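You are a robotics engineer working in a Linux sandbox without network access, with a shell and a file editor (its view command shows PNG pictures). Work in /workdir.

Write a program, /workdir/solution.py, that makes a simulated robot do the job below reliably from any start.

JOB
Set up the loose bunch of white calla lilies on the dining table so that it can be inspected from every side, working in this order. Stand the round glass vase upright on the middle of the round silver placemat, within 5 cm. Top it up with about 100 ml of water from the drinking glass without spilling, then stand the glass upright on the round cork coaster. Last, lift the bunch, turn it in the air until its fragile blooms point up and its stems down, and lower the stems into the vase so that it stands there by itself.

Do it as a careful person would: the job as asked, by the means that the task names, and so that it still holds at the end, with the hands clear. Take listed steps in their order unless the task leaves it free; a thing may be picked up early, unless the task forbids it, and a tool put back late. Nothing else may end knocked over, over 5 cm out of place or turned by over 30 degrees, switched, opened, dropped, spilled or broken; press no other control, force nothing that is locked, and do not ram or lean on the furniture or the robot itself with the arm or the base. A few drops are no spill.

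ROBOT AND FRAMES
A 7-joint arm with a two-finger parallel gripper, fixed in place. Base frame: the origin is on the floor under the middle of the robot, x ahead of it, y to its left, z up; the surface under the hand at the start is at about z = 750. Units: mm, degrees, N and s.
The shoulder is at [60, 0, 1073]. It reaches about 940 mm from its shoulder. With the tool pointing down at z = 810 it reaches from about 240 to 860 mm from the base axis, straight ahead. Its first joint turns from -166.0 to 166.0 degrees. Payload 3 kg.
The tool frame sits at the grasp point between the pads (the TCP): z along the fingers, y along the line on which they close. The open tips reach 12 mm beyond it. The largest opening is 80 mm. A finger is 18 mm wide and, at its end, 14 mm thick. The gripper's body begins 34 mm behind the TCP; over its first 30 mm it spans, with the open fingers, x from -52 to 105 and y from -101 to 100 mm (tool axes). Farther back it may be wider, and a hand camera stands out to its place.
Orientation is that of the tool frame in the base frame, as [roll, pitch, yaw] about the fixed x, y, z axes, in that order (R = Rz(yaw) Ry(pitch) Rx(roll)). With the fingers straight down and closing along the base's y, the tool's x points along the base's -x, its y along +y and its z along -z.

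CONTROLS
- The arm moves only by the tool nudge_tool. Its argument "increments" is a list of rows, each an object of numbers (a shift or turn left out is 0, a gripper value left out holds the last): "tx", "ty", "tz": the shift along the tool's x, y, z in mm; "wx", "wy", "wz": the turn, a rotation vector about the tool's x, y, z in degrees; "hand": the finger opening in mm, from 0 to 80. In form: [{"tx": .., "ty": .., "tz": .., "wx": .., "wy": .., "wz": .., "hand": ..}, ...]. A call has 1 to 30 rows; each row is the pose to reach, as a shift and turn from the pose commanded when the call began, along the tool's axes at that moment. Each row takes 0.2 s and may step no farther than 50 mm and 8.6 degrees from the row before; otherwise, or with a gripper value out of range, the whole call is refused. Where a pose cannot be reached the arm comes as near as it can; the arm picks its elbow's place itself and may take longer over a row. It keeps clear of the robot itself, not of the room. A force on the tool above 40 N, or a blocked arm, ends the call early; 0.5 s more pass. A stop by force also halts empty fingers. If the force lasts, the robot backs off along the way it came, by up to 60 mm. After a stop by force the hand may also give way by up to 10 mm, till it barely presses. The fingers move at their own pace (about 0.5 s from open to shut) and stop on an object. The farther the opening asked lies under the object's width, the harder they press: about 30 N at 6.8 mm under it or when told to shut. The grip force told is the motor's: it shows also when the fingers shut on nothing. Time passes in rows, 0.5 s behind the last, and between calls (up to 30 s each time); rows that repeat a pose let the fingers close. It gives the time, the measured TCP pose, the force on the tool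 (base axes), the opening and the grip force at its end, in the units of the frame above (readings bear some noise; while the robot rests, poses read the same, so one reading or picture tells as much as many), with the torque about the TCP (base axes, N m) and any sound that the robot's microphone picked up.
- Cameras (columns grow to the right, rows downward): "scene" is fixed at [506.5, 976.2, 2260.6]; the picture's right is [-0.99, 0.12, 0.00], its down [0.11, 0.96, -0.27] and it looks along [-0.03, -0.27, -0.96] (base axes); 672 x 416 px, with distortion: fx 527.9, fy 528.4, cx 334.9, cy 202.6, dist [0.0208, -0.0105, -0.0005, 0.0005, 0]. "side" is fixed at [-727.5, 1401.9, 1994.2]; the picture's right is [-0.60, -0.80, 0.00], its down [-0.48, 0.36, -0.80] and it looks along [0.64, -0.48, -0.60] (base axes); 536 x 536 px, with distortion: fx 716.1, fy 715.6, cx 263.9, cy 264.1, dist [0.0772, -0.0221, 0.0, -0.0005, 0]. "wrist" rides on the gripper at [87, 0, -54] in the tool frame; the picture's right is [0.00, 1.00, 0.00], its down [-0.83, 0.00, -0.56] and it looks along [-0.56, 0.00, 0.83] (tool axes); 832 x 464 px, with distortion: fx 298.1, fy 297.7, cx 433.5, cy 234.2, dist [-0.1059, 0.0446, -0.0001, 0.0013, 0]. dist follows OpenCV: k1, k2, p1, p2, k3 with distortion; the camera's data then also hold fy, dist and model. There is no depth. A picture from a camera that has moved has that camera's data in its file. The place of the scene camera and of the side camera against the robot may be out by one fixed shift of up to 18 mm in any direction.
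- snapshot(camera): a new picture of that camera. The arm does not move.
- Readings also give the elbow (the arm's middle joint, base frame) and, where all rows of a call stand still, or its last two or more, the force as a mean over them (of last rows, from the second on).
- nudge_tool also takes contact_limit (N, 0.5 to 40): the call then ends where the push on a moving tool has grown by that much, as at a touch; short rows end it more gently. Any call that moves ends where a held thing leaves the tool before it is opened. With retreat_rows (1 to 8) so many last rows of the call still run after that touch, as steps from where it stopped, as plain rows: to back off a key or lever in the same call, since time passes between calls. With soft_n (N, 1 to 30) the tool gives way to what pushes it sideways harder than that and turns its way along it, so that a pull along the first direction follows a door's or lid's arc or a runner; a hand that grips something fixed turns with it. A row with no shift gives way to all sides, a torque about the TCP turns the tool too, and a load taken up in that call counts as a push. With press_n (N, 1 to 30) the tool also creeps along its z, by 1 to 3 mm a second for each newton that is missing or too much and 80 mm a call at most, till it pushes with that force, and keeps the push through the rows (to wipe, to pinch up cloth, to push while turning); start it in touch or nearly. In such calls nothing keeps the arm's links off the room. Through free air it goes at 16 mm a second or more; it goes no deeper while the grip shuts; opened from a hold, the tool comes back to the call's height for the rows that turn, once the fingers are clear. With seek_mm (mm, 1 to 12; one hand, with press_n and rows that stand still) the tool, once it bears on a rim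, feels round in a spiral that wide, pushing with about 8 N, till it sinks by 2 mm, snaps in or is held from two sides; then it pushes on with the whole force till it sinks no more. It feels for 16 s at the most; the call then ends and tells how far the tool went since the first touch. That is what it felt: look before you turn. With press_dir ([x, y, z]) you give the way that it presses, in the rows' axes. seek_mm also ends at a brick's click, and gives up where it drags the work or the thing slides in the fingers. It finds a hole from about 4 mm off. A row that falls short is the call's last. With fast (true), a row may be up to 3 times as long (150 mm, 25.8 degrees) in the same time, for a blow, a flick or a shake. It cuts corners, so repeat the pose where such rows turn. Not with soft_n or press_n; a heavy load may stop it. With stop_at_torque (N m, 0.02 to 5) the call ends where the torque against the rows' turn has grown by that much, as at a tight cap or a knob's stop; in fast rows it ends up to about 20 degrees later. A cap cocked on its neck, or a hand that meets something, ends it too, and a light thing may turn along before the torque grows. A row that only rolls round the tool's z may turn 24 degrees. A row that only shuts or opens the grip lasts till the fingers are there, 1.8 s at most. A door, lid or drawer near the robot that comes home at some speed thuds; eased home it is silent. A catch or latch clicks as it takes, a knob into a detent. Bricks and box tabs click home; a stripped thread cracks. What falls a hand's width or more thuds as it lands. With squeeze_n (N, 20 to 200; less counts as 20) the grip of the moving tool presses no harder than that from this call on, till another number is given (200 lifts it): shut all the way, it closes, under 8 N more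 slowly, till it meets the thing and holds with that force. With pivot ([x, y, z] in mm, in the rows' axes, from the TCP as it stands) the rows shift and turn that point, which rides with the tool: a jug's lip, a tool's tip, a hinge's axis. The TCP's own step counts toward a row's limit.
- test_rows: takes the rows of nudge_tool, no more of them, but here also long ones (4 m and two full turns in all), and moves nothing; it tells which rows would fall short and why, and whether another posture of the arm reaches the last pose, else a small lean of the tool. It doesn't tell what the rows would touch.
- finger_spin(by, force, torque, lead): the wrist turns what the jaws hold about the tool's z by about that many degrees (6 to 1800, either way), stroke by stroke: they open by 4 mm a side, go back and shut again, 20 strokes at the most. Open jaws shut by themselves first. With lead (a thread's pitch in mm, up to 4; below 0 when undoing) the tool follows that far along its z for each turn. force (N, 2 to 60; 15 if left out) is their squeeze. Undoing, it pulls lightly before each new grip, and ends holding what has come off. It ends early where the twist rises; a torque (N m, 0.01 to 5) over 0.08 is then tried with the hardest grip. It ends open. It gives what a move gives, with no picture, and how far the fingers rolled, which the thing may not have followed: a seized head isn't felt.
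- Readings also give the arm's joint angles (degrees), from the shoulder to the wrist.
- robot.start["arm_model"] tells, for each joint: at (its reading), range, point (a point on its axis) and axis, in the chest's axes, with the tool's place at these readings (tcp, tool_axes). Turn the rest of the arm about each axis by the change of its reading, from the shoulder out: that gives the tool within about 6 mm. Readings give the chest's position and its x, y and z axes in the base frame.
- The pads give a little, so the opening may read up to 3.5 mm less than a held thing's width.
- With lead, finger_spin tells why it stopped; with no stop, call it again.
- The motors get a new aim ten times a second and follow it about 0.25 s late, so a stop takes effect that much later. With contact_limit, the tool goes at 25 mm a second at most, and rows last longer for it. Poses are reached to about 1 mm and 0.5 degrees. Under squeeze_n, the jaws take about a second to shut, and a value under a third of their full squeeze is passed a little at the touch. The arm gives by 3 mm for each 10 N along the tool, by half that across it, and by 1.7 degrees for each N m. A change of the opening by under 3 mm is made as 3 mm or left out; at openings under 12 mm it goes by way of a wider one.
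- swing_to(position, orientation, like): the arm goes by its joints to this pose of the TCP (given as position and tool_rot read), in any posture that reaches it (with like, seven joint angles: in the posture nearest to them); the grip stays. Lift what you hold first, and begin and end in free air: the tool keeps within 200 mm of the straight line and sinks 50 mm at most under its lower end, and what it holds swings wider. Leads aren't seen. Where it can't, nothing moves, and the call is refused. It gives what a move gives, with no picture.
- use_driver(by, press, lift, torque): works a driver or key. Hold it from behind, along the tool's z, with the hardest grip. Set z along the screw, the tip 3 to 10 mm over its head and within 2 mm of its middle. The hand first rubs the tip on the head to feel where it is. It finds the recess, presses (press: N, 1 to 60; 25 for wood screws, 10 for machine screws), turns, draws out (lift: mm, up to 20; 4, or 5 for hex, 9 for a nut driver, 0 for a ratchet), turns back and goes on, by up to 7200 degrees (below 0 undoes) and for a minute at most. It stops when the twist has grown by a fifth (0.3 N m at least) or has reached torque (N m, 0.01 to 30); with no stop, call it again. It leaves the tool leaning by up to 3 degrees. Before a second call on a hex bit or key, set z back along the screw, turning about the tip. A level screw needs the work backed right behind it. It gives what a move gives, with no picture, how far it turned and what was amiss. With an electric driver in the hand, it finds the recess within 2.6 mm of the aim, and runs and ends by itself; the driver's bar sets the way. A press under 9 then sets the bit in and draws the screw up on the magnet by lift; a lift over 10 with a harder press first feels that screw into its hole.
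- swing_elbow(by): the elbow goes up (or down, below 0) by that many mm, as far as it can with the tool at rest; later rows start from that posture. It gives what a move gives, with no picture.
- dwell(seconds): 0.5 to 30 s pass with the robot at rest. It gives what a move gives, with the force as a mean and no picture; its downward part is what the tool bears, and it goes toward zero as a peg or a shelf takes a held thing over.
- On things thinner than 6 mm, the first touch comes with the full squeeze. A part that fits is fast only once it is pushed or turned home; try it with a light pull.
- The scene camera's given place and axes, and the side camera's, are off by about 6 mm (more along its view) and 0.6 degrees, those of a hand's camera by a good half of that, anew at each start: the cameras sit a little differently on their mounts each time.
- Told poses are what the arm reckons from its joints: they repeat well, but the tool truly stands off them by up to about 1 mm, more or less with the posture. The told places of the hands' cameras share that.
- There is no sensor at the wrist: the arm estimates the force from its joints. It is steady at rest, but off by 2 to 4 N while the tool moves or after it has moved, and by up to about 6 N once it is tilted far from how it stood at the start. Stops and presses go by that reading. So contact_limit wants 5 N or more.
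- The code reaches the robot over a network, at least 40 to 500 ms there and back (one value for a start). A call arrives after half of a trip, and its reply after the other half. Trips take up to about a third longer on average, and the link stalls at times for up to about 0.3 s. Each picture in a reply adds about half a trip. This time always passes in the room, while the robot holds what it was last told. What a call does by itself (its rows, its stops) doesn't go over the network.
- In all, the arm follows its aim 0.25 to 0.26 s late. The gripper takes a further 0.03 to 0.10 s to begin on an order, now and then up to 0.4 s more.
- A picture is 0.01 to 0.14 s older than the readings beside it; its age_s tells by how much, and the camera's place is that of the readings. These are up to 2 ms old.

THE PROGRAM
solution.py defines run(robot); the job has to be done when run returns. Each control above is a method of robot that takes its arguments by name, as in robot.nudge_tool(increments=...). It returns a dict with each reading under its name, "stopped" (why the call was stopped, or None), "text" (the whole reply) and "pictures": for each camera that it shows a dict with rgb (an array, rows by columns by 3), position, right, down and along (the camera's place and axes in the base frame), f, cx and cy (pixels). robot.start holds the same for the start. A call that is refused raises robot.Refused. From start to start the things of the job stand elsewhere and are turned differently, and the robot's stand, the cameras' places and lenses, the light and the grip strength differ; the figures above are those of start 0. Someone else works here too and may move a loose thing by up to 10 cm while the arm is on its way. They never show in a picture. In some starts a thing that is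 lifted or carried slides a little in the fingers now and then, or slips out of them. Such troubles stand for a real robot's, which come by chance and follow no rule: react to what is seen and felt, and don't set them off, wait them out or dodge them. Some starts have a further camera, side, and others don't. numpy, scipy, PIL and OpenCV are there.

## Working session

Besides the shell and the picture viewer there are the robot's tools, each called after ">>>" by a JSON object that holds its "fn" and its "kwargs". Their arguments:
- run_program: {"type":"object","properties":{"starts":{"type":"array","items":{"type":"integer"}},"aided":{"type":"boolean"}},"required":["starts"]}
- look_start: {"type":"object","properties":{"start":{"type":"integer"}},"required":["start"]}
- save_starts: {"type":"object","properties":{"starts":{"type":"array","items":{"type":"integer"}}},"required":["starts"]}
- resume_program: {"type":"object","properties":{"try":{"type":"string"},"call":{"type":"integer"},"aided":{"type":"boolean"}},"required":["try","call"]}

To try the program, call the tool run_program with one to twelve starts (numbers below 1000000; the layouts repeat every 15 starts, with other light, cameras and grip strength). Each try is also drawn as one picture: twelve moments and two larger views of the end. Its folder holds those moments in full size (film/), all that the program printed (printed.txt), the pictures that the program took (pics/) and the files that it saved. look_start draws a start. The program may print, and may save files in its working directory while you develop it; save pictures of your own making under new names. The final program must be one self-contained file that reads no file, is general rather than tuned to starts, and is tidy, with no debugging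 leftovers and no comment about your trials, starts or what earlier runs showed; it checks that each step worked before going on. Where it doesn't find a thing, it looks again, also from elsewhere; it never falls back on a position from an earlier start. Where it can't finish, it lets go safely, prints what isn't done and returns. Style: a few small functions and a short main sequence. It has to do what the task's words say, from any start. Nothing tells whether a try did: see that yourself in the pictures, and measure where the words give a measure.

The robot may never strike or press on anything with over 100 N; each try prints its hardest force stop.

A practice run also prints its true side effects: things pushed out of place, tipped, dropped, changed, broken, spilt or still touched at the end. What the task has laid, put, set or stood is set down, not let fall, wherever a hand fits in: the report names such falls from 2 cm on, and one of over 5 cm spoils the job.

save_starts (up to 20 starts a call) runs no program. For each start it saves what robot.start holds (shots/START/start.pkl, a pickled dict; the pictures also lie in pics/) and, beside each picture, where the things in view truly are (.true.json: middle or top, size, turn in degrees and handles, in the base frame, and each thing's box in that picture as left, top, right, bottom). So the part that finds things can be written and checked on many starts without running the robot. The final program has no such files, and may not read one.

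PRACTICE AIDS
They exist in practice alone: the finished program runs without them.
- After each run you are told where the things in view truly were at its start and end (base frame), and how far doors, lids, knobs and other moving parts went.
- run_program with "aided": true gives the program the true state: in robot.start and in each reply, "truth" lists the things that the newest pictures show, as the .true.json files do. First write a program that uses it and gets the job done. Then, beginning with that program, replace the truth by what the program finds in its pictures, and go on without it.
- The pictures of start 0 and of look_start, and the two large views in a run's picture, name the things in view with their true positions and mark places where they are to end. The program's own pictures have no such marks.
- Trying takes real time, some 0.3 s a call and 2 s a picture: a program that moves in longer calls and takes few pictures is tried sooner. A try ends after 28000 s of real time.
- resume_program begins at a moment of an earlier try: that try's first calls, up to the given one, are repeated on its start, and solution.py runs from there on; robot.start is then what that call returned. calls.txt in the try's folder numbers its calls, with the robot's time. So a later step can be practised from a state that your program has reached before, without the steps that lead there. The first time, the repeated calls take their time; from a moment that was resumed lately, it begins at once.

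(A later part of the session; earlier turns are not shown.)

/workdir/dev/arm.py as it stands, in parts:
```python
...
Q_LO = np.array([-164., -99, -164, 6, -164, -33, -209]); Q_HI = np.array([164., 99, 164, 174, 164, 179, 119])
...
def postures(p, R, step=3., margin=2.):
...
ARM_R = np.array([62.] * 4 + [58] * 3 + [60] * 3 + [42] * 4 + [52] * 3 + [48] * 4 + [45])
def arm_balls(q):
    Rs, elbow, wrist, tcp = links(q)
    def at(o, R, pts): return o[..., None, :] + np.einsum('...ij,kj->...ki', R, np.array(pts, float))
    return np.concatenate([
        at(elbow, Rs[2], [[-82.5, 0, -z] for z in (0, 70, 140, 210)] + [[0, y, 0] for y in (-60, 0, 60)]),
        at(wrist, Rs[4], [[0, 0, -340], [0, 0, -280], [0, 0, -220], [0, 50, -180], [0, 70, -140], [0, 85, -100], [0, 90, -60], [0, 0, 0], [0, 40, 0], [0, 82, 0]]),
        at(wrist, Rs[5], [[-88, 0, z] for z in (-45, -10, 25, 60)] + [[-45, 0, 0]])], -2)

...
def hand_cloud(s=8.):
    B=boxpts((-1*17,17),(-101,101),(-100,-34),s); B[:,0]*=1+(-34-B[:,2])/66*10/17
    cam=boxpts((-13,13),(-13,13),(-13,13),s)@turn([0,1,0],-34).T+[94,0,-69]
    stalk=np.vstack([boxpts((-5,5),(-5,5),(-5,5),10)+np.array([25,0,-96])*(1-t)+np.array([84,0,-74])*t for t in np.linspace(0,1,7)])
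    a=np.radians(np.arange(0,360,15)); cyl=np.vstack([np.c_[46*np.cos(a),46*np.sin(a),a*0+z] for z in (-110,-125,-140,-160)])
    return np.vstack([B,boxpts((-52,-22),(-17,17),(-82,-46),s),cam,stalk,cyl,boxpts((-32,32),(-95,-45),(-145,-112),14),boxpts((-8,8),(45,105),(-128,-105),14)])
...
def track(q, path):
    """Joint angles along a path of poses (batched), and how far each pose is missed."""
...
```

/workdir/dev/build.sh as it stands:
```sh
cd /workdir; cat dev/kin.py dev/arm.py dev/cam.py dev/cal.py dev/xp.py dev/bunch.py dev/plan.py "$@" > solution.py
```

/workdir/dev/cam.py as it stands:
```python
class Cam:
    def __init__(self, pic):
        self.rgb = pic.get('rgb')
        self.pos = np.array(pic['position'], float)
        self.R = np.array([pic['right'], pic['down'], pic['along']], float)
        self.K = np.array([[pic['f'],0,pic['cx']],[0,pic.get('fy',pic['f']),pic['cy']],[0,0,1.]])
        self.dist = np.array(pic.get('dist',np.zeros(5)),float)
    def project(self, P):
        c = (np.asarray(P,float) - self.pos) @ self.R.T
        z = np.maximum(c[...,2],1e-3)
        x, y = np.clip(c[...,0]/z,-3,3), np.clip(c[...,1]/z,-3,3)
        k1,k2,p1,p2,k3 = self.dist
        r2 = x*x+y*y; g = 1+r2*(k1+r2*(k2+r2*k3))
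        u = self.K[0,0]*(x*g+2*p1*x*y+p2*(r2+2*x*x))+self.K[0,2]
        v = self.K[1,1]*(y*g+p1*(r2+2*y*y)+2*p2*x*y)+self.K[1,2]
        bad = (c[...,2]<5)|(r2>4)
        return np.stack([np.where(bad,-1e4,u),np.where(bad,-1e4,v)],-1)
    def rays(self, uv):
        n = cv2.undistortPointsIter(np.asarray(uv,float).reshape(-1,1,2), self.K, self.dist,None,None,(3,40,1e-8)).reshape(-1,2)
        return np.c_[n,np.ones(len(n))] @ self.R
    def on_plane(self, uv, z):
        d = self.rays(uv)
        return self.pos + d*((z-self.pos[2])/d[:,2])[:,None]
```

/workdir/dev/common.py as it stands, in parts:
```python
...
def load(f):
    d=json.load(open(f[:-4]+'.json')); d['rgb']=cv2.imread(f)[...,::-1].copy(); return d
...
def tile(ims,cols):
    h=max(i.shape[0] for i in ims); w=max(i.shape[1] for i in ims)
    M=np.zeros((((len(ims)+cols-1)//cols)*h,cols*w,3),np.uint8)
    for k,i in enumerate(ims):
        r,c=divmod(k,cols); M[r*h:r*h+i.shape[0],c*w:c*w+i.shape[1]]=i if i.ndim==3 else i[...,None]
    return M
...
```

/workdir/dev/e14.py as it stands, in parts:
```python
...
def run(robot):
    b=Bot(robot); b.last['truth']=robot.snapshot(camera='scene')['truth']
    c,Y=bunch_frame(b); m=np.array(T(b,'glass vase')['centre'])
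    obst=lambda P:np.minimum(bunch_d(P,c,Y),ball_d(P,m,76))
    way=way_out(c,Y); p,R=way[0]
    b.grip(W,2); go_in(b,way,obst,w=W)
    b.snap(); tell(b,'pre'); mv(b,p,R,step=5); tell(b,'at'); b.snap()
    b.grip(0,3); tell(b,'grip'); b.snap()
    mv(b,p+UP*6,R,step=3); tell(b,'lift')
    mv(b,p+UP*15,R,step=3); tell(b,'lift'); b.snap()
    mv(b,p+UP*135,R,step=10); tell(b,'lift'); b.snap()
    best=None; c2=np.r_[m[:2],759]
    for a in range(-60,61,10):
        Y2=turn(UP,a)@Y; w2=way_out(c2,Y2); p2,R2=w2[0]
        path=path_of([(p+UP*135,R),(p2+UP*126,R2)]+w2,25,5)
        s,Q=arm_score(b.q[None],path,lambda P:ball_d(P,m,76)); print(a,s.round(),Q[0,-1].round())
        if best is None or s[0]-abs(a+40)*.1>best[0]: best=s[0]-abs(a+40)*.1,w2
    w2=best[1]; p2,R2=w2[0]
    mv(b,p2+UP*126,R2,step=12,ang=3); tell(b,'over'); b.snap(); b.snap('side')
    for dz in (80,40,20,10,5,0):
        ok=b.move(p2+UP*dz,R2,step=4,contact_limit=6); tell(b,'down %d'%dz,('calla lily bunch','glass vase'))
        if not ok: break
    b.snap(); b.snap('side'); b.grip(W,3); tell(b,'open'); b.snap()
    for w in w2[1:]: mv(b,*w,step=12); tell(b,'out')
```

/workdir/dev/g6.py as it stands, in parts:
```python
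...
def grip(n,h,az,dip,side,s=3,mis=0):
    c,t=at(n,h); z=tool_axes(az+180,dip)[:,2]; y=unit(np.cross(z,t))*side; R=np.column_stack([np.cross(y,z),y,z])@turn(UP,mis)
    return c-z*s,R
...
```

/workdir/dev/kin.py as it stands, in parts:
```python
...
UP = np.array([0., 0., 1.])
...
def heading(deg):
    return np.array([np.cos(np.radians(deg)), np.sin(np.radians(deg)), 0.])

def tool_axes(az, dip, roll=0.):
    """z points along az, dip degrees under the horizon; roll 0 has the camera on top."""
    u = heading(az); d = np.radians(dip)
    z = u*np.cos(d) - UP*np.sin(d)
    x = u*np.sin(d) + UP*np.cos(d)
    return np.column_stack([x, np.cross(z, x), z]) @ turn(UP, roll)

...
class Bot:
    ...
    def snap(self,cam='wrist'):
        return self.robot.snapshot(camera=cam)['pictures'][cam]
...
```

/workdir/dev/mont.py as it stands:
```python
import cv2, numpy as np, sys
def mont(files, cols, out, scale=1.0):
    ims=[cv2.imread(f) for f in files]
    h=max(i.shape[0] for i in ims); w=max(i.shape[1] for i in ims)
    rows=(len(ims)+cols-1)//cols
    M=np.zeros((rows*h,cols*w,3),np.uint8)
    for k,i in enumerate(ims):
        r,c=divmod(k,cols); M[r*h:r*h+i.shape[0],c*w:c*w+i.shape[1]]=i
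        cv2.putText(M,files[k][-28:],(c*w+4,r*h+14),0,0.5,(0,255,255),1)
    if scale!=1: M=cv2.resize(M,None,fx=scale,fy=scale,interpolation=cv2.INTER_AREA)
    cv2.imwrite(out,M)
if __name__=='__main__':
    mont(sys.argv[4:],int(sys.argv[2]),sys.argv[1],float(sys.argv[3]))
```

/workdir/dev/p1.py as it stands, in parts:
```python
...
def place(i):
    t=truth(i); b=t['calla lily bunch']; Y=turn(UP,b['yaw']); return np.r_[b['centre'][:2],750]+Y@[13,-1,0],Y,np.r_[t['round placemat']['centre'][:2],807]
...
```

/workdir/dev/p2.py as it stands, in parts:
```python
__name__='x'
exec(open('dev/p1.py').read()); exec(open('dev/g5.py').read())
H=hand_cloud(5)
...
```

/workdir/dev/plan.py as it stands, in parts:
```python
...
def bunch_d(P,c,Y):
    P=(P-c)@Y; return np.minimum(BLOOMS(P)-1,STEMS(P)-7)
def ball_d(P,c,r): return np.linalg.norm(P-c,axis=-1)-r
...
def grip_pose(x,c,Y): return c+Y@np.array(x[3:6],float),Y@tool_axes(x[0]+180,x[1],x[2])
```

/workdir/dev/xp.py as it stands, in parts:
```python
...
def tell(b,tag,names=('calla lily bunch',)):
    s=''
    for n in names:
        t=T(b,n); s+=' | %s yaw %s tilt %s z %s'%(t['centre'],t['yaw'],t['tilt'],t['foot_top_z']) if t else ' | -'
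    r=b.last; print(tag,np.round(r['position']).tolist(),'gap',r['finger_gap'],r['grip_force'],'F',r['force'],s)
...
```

View /workdir/dev/m.png

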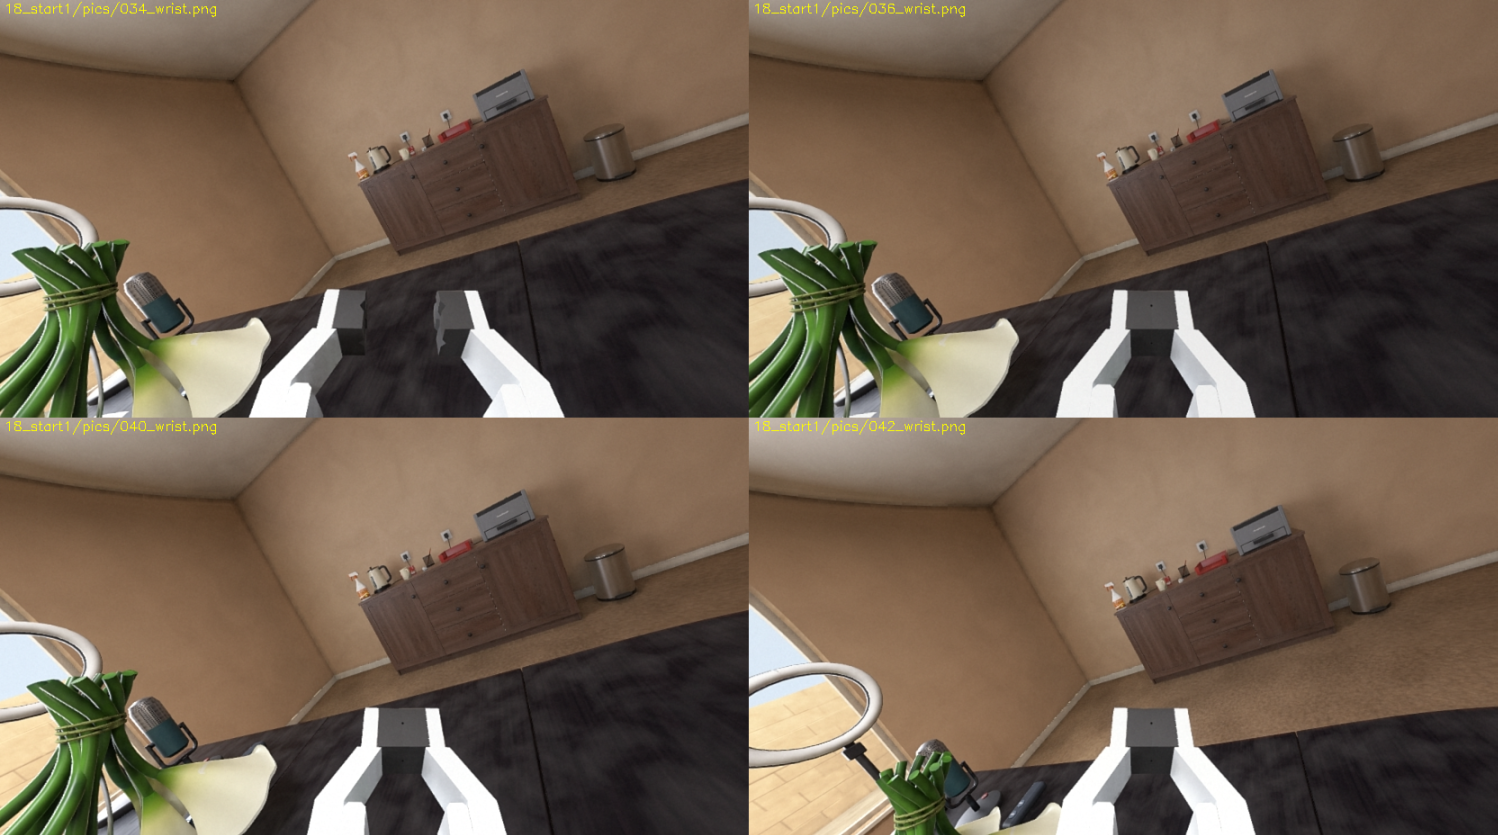

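```bash
cd /workdir; cat > dev/p3.py <<'EOF'
__name__='x'
exec(open('dev/p1.py').read())
HC=hand_cloud(12)
NS=(3,3,3,3,7)
def paths(X,G,c,Y):
    p=np.array(G[3:],float); R=tool_axes(G[0]+180,G[1],G[2])
    W=np.concatenate([np.zeros((len(X),1,6)),np.cumsum(X.reshape(len(X),-1,6),1)],1)
    W=np.concatenate([W,W[:,-1:]+[0,0,250,0,0,0]],1)
    D=np.concatenate([W[:,:1]]+[W[:,k:k+1]+(W[:,k+1:k+2]-W[:,k:k+1])*(np.arange(1,n+1)/n)[:,None] for k,n in enumerate(NS)],1)
    return (p+D[...,:3])@Y.T+c, Y@Rot.from_rotvec(np.radians(D[...,3:].reshape(-1,3))).as_matrix().reshape(len(X),-1,3,3)@R, np.linalg.norm(D[...,:3],axis=-1)
def evaluate(X,G,L,full=False):
    c,Y,m,q0=L[0]; P,Rs,far=paths(X,G,c,Y)
    Hh=HC@np.swapaxes(Rs,-1,-2)+P[:,:,None]; Ff=FC@np.swapaxes(Rs,-1,-2)+P[:,:,None]
    hb=bunch_d(Hh,c,Y).min(-1); hv=np.minimum(ball_d(Hh,m,76),Hh[...,2]-750).min(-1); fb=bunch_d(Ff,c,Y).min(-1)
    need=np.minimum(0.2*far,25)
    T=[(hb+4)/(1+need/5),(fb+4)/(1+need/5),hv/3]; txt='hb %s hv %.0f fb %s'%(hb[0].round().astype(int).tolist(),hv.min(),fb[0,:7].round())
    for c,Y,m,q0 in L:
        P,Rs,_=paths(X,G,c,Y)
        Q,E=track(np.tile(q0,(len(X),1)),[(P[:,k],Rs[:,k]) for k in range(P.shape[1])])
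        B=arm_balls(Q); ab=(bunch_d(B,c,Y)-ARM_R).min(-1); av=(ball_d(B,m,76)-ARM_R).min(-1); at=(B[...,2]-750-ARM_R).min(-1); lim=np.minimum(Q-Q_LO,Q_HI-Q).min(-1)
        T+=[ab/4,av/2/(1+need/25),at/(1+need/10),lim,10-E*5]; txt+='\n   ab %.0f av %s at %s lim %.0f E %.1f q %s'%(ab.min(),av[0,:13:2].round(),at[0,:13:2].round(),lim.min(),E.max(),Q[0,0].round())
    if full: return txt
    return -np.log(np.exp(np.clip(-np.concatenate(T,1),-50,200)).sum(1))-0.002*np.abs(X).sum(1)
def best_q(G,c,Y,m,near):
    p,R=grip_pose(G,c,Y); Q=postures(p,R,step=2); B=arm_balls(Q)
    d=np.minimum((np.minimum(np.minimum(bunch_d(B,c,Y),ball_d(B,m,76)),B[...,2]-750)-ARM_R).min(-1),8)+np.minimum(np.minimum(Q-Q_LO,Q_HI-Q).min(1),20)-0.1*np.abs(Q-near)[:,3:].max(1)
    return Q[d.argmax()]
G=eval(sys.argv[2]); near=np.array(eval(sys.argv[3])); rng=np.random.default_rng(0)
L=[]
for i in map(int,sys.argv[1].split(',')):
    c,Y,m=place(i); L.append((c,Y,m,best_q(G,c,Y,m,near)))
u=heading(G[0]); mu=np.r_[u*25,0,0,0,u*50,0,0,0,u*50,0,0,0,u*60+UP*30,0,0,0]; sg=np.r_[[4,4,4,1.5,1.5,1.5],np.tile([14,14,10,5,5,5],3)]
for it in range(90):
    X=mu+rng.normal(size=(60,24))*sg*(1-it/90*0.9)*0.7; X[0]=mu
    s=evaluate(X,G,L); mu=X[np.argsort(-s)[:10]].mean(0)
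print(G,s.max(),np.cumsum(mu.reshape(-1,6),0).round().astype(int).tolist()); print(evaluate(mu[None],G,L,True))
EOF
(python3 dev/p3.py 1,2,5 "[11,-19,29,56,52,135]" "[0,0,0,60,130,66,60]" > /tmp/a.txt &  python3 dev/p3.py 1,2,5 "[11,-19,-151,56,52,135]" "[0,0,0,60,130,66,-120]" > /tmp/b.txt; wait); cat /tmp/a.txt /tmp/b.txt
```

```text
[11, -19, 29, 56, 52, 135] 1.2659760838987344 [[16, 0, 0, -5, -7, -4], [76, 34, 0, 18, -25, -9], [101, 38, 18, 18, -25, -7], [138, 52, 42, 19, -24, 0]]
hb [2, 2, 2, 2, 10, 18, 31, 32, 38, 43, 48, 55, 61, 45, 46, 55, 72, 92, 112, 139] hv 29 fb [ 2.  4.  4.  5. 15. 30. 45.]
   ab 85 av [ 9. 17. 18. 39. 41. 41. 41.] at [  5.  22.  62. 108. 121. 135. 151.] lim 19 E 0.0 q [ 64.  80.  -6.  46. 144.  68.  65.]
   ab 85 av [ 9. 17. 18. 39. 41. 41. 41.] at [  5.  22.  62. 108. 121. 135. 151.] lim 32 E 0.0 q [ 44.  67.  24.  76. 125.  68.  45.]
   ab 85 av [ 9. 14. 18. 39. 41. 41. 41.] at [  5.  22.  62. 108. 121. 135. 151.] lim 23 E 0.0 q [-73.  76.  53.  88. 102.  55.  35.]
[11, -19, -151, 56, 52, 135] 1.0513786294364107 [[24, 4, 2, -5, -8, -4], [89, 9, 8, -7, -21, -2], [147, -17, 15, -8, -22, -11], [189, -16, 20, -9, -20, -9]]
hb [2, 2, 5, 4, 11, 14, 23, 27, 38, 53, 68, 79, 91, 80, 80, 80, 85, 96, 99, 114] hv 13 fb [ 2.  4.  6.  9. 18. 27. 38.]
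   ab 88 av [ 9. 14. 20. 35. 71. 86. 90.] at [  5.  25.  57.  97. 104. 107. 108.] lim 18 E 0.0 q [  64.   80.   -6.   46.  144.   68. -115.]
   ab 88 av [ 9. 14. 20. 35. 71. 86. 90.] at [  5.  25.  57.  97. 104. 107. 108.] lim 23 E 0.0 q [  44.   67.   24.   76.  125.   68. -135.]
   ab 88 av [ 9. 12. 20. 35. 61. 75. 89.] at [  5.  25.  57.  97. 104. 107. 108.] lim 23 E 0.0 q [ -73.   76.   53.   88.  102.   55. -145.]
```

```bash
cd /workdir; sed -i 's/^OUT=.*/OUT=[[20,3,0,-2,-5,-3],[76,30,0,14,-22,-8],[101,38,18,18,-25,-7],[145,52,42,19,-24,0],[145,52,290,19,-24,0]]/' dev/e14.py
python3 - <<'EOF'
s=open('/workdir/dev/e14.py').read()
s=s.replace("b.grip(0,3); tell(b,'grip'); b.snap()","b.grip(0,3); tell(b,'grip'); b.snap()\n    if b.last['finger_gap']<5: return")
s=s.replace("    best=None;","    if b.last['finger_gap']<5: return\n    best=None;").replace("; print(a,s.round(),Q[0,-1].round())","")
open('/workdir/dev/e14.py','w').write(s)
EOF
sh dev/build.sh dev/e14.py
```

```text
(no output)
```

>>> {"fn": "resume_program", "kwargs": {"try": "runs/014_start1", "call": 16, "aided": true}}

```text
start 1: the program ran to its end; ended at 84 s after 36 calls; force stops 0; side effects: none; picture: runs/019_start1/film.png
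truly, at the start (base frame, mm): glass vase middle [260.0, 550.0, 805.0], turned -90.0 degrees; round placemat middle [566.0, 534.0, 751.0], turned -90.0 degrees; drinking glass middle [262.0, 411.0, 805.0], turned 7.0 degrees; cork coaster middle [93.0, 424.0, 753.0], turned 134.0 degrees; calla lily bunch middle [349.0, 892.0, 903.0], turned -90.0 degrees; glass vase top [260.0, 550.0, 757.0], turned -90.0 degrees
truly, at the end (base frame, mm): glass vase middle [565.0, 535.0, 806.0], turned -90.0 degrees; round placemat middle [566.0, 534.0, 751.0], turned -90.0 degrees; drinking glass middle [262.0, 411.0, 805.0], turned 7.0 degrees; cork coaster middle [93.0, 424.0, 753.0], turned 134.0 degrees; calla lily bunch middle [578.0, 544.0, 911.0], turned -129.0 degrees
truly, parts that move: escape key slides from 0 (shut) to 2 (open) mm: -0 at the start, -0 to -0 on the way, -0 at the end; laptop lid turns from 0 (shut) to 105 (open) degrees: 101.5 at the start, 101.5 to 101.5 on the way, 101.5 at the end; grave key slides from 0 (shut) to 2 (open) mm: -0 at the start, -0 to -0 on the way, -0 at the end; dim key slides from 0 (shut) to 2 (open) mm: -0 at the start, -0 to -0 on the way, -0 at the end; tab key slides from 0 (shut) to 2 (open) mm: -0 at the start, -0 to -0 on the way, -0 at the end; 1 key slides from 0 (shut) to 2 (open) mm: -0 at the start, -0 to -0 on the way, -0 at the end; caps lock key slides from 0 (shut) to 2 (open) mm: -0 at the start, -0 to -0 on the way, -0 at the end; bright key slides from 0 (shut) to 2 (open) mm: -0 at the start, -0 to -0 on the way, -0 at the end
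.8, -3.8]  | [349.0, 892.0, 903.0] yaw -90.0 tilt 0 z [747.0, 1058.0]
grip [400.0, 822.0, 885.0] gap 11.5 24.6 F [-1.0, -3.7, -3.3]  | [349.0, 891.0, 903.0] yaw -89.0 tilt 0 z [747.0, 1059.0]
lift [400.0, 823.0, 890.0] gap 11.1 25.1 F [-1.0, 0.1, -7.3]  | [344.0, 888.0, 904.0] yaw -85.0 tilt 3 z [737.0, 1070.0]
lift [400.0, 823.0, 901.0] gap 11.1 25.1 F [-2.3, 0.5, -8.7]  | [343.0, 886.0, 914.0] yaw -83.0 tilt 4 z [745.0, 1083.0]
lift [400.0, 822.0, 1020.0] gap 11.1 24.7 F [-1.4, 0.7, -9.0]  | [343.0, 885.0, 1033.0] yaw -83.0 tilt 4 z [865.0, 1200.0]
over [569.0, 459.0, 1020.0] gap 11.1 24.5 F [1.0, -3.2, -5.1]  | [565.0, 543.0, 1032.0] yaw -123.0 tilt 4 z [861.0, 1203.0]
down 80 [569.0, 459.0, 975.0] gap 11.1 25.2 F [2.3, -1.7, -6.4]  | [566.0, 543.0, 987.0] yaw -124.0 tilt 4 z [817.0, 1157.0] | [565.0, 535.0, 806.0] yaw -90.0 tilt 0 z [752.0, 861.0]
down 40 [569.0, 458.0, 934.0] gap 11.1 25.3 F [1.6, -2.1, -6.1]  | [569.0, 542.0, 952.0] yaw -126.0 tilt 3 z [786.0, 1119.0] | [565.0, 535.0, 806.0] yaw -90.0 tilt 0 z [752.0, 861.0]
down 20 [569.0, 459.0, 914.0] gap 11.1 24.7 F [0.8, -2.3, -8.1]  | [571.0, 542.0, 934.0] yaw -127.0 tilt 3 z [768.0, 1101.0] | [565.0, 535.0, 806.0] yaw -90.0 tilt 0 z [752.0, 861.0]
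down 10 [569.0, 459.0, 903.0] gap 11.1 24.9 F [-0.7, -4.5, -8.0]  | [572.0, 543.0, 924.0] yaw -127.0 tilt 3 z [758.0, 1090.0] | [565.0, 535.0, 806.0] yaw -90.0 tilt 0 z [752.0, 861.0]
down 5 [568.0, 459.0, 899.0] gap 11.1 25.4 F [0.8, -2.2, -4.1]  | [572.0, 542.0, 919.0] yaw -128.0 tilt 3 z [750.0, 1088.0] | [565.0, 535.0, 806.0] yaw -90.0 tilt 0 z [752.0, 861.0]
down 0 [569.0, 459.0, 894.0] gap 11.1 24.9 F [0.0, -3.1, -6.3]  | [573.0, 543.0, 914.0] yaw -128.0 tilt 3 z [747.0, 1082.0] | [565.0, 535.0, 806.0] yaw -90.0 tilt 0 z [752.0, 861.0]
open [569.0, 459.0, 894.0] gap 26.3 0.0 F [0.3, -2.5, -3.9]  | [578.0, 544.0, 911.0] yaw -129.0 tilt 0 z [756.0, 1067.0]
out [558.0, 441.0, 894.0] gap 26.3 0.0 F [0.4, -0.7, -5.1]  | [578.0, 544.0, 911.0] yaw -129.0 tilt 0 z [756.0, 1067.0]
out [544.0, 380.0, 894.0] gap 26.3 0.0 F [1.3, -2.0, -4.3]  | [578.0, 544.0, 911.0] yaw -129.0 tilt 0 z [756.0, 1067.0]
out [533.0, 358.0, 912.0] gap 26.3 0.0 F [1.1, -2.2, -3.1]  | [578.0, 544.0, 911.0] yaw -129.0 tilt 0 z [756.0, 1067.0]
out [515.0, 315.0, 936.0] gap 26.3 0.1 F [1.8, -1.5, -3.4]  | [578.0, 544.0, 911.0] yaw -129.0 tilt 0 z [756.0, 1067.0]
out [516.0, 313.0, 1184.0] gap 26.3 0.2 F [1.3, -1.7, -5.2]  | [578.0, 544.0, 911.0] yaw -129.0 tilt 0 z [756.0, 1067.0]
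```

View /workdir/runs/019_start1/film.png

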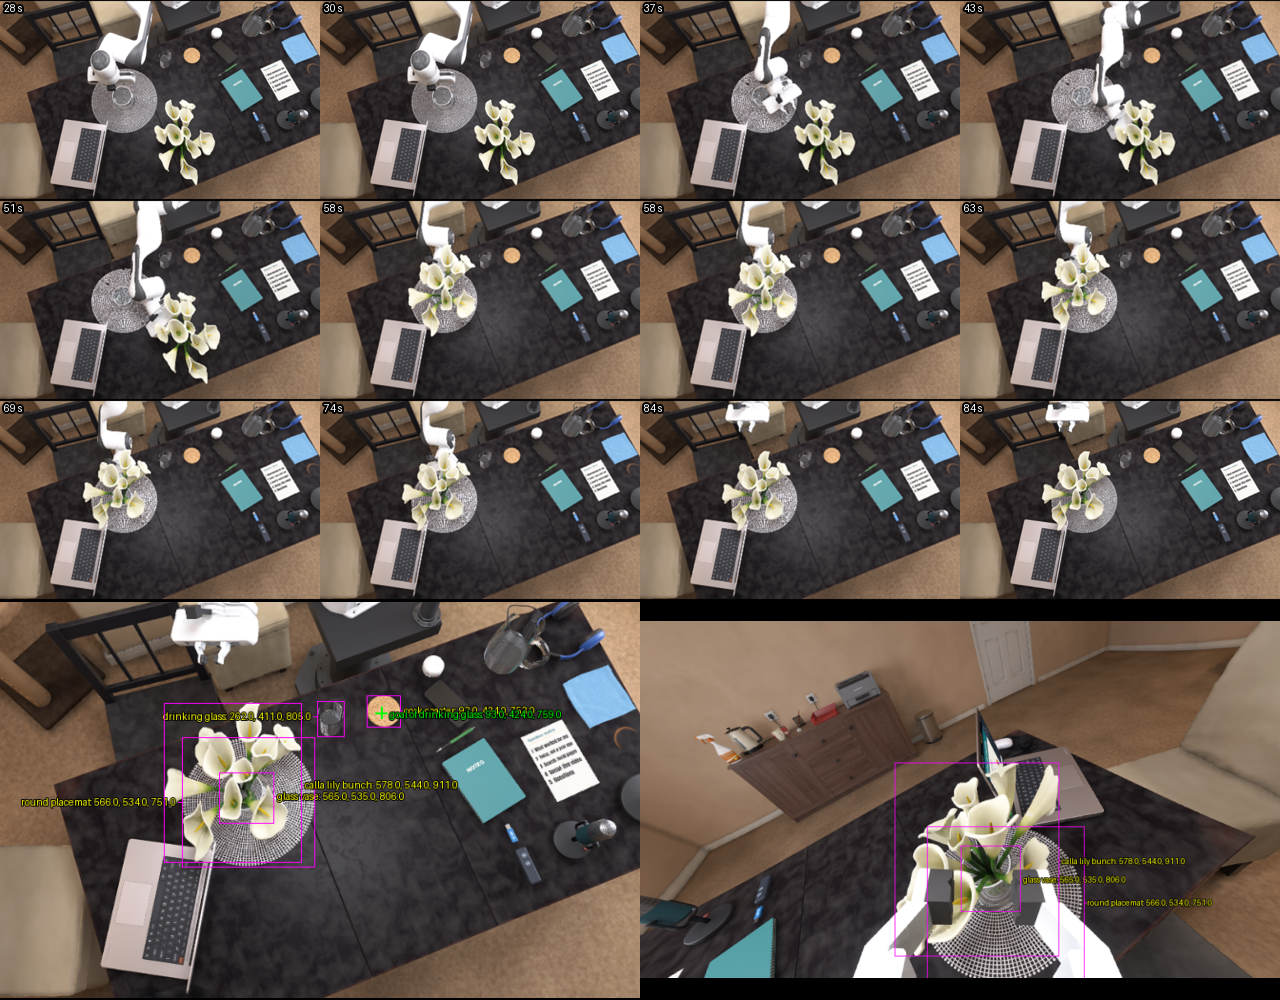

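```bash
cd /workdir; python3 dev/mont.py dev/m.png 3 0.9 shots/{1,2,5,7,10,12,13,14,11}/pics/000_scene.png; ls runs/009_start8/pics | grep png
```

```text
000_scene.png
000_side.png
000_wrist.png
010_wrist.png
014_wrist.png
017_wrist.png
021_wrist.png
032_wrist.png
036_wrist.png
039_wrist.png
043_wrist.png
```

View /workdir/dev/m.png

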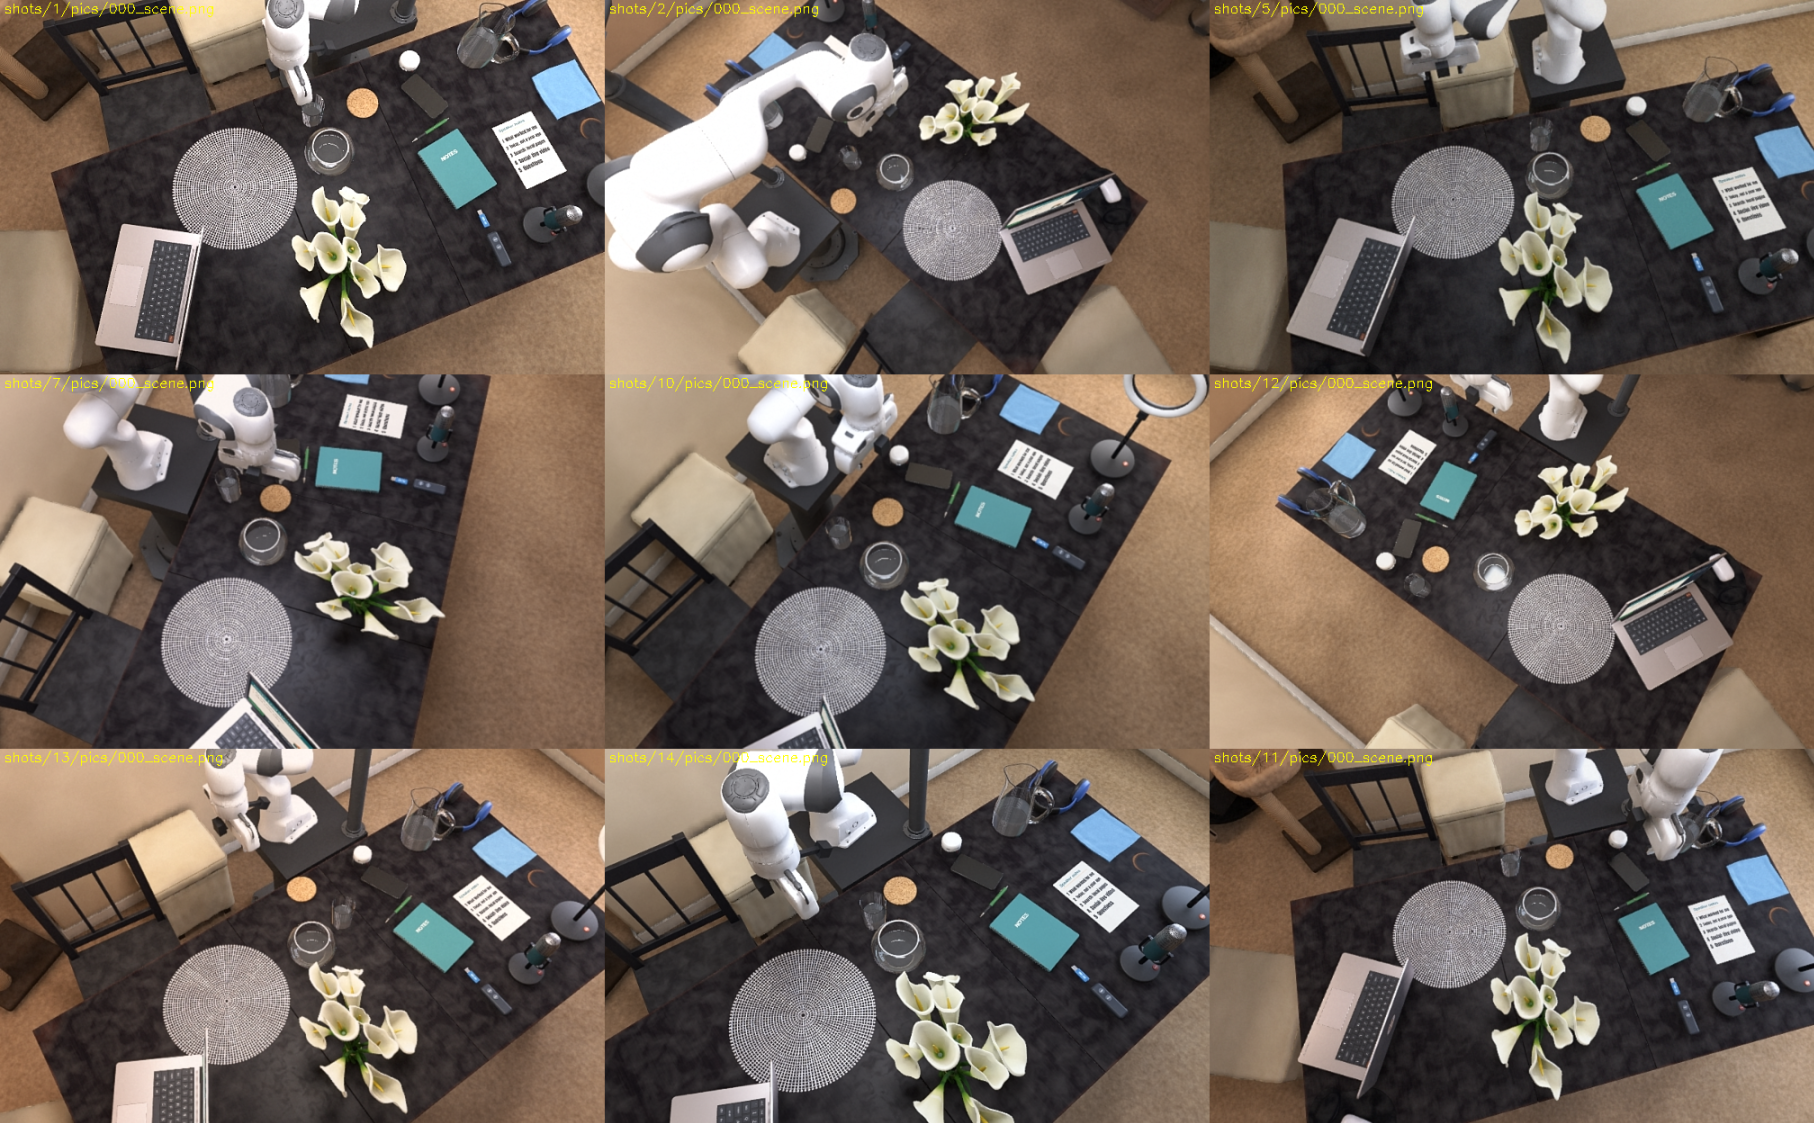

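```bash
cd /workdir; python3 dev/mont.py dev/m.png 2 1 runs/009_start8/pics/0{10,14,17,21,32,36}_wrist.png; python3 - <<'EOF'
import json
for n in (10,14,17,21,32,36,39,43):
    d=json.load(open('/workdir/runs/009_start8/pics/%03d_wrist.json'%n)); print(n,d['position'],d['along'])
EOF
```

```text
10 [401.2, 266.5, 812.3] [-0.9662, 0.1745, -0.1898]
14 [392.2, 268.3, 856.2] [-0.8723, 0.1527, -0.4645]
17 [367.1, 271.8, 899.7] [-0.6634, 0.1184, -0.7388]
21 [327.3, 280.1, 934.7] [-0.3688, 0.063, -0.9274]
32 [478.9, 479.4, 817.9] [-0.9777, 0.0905, -0.1899]
36 [465.3, 481.8, 879.2] [-0.8797, 0.0801, -0.4688]
39 [428.0, 484.4, 946.1] [-0.6686, 0.0541, -0.7418]
43 [369.4, 490.1, 994.4] [-0.3801, 0.0344, -0.9243]
```

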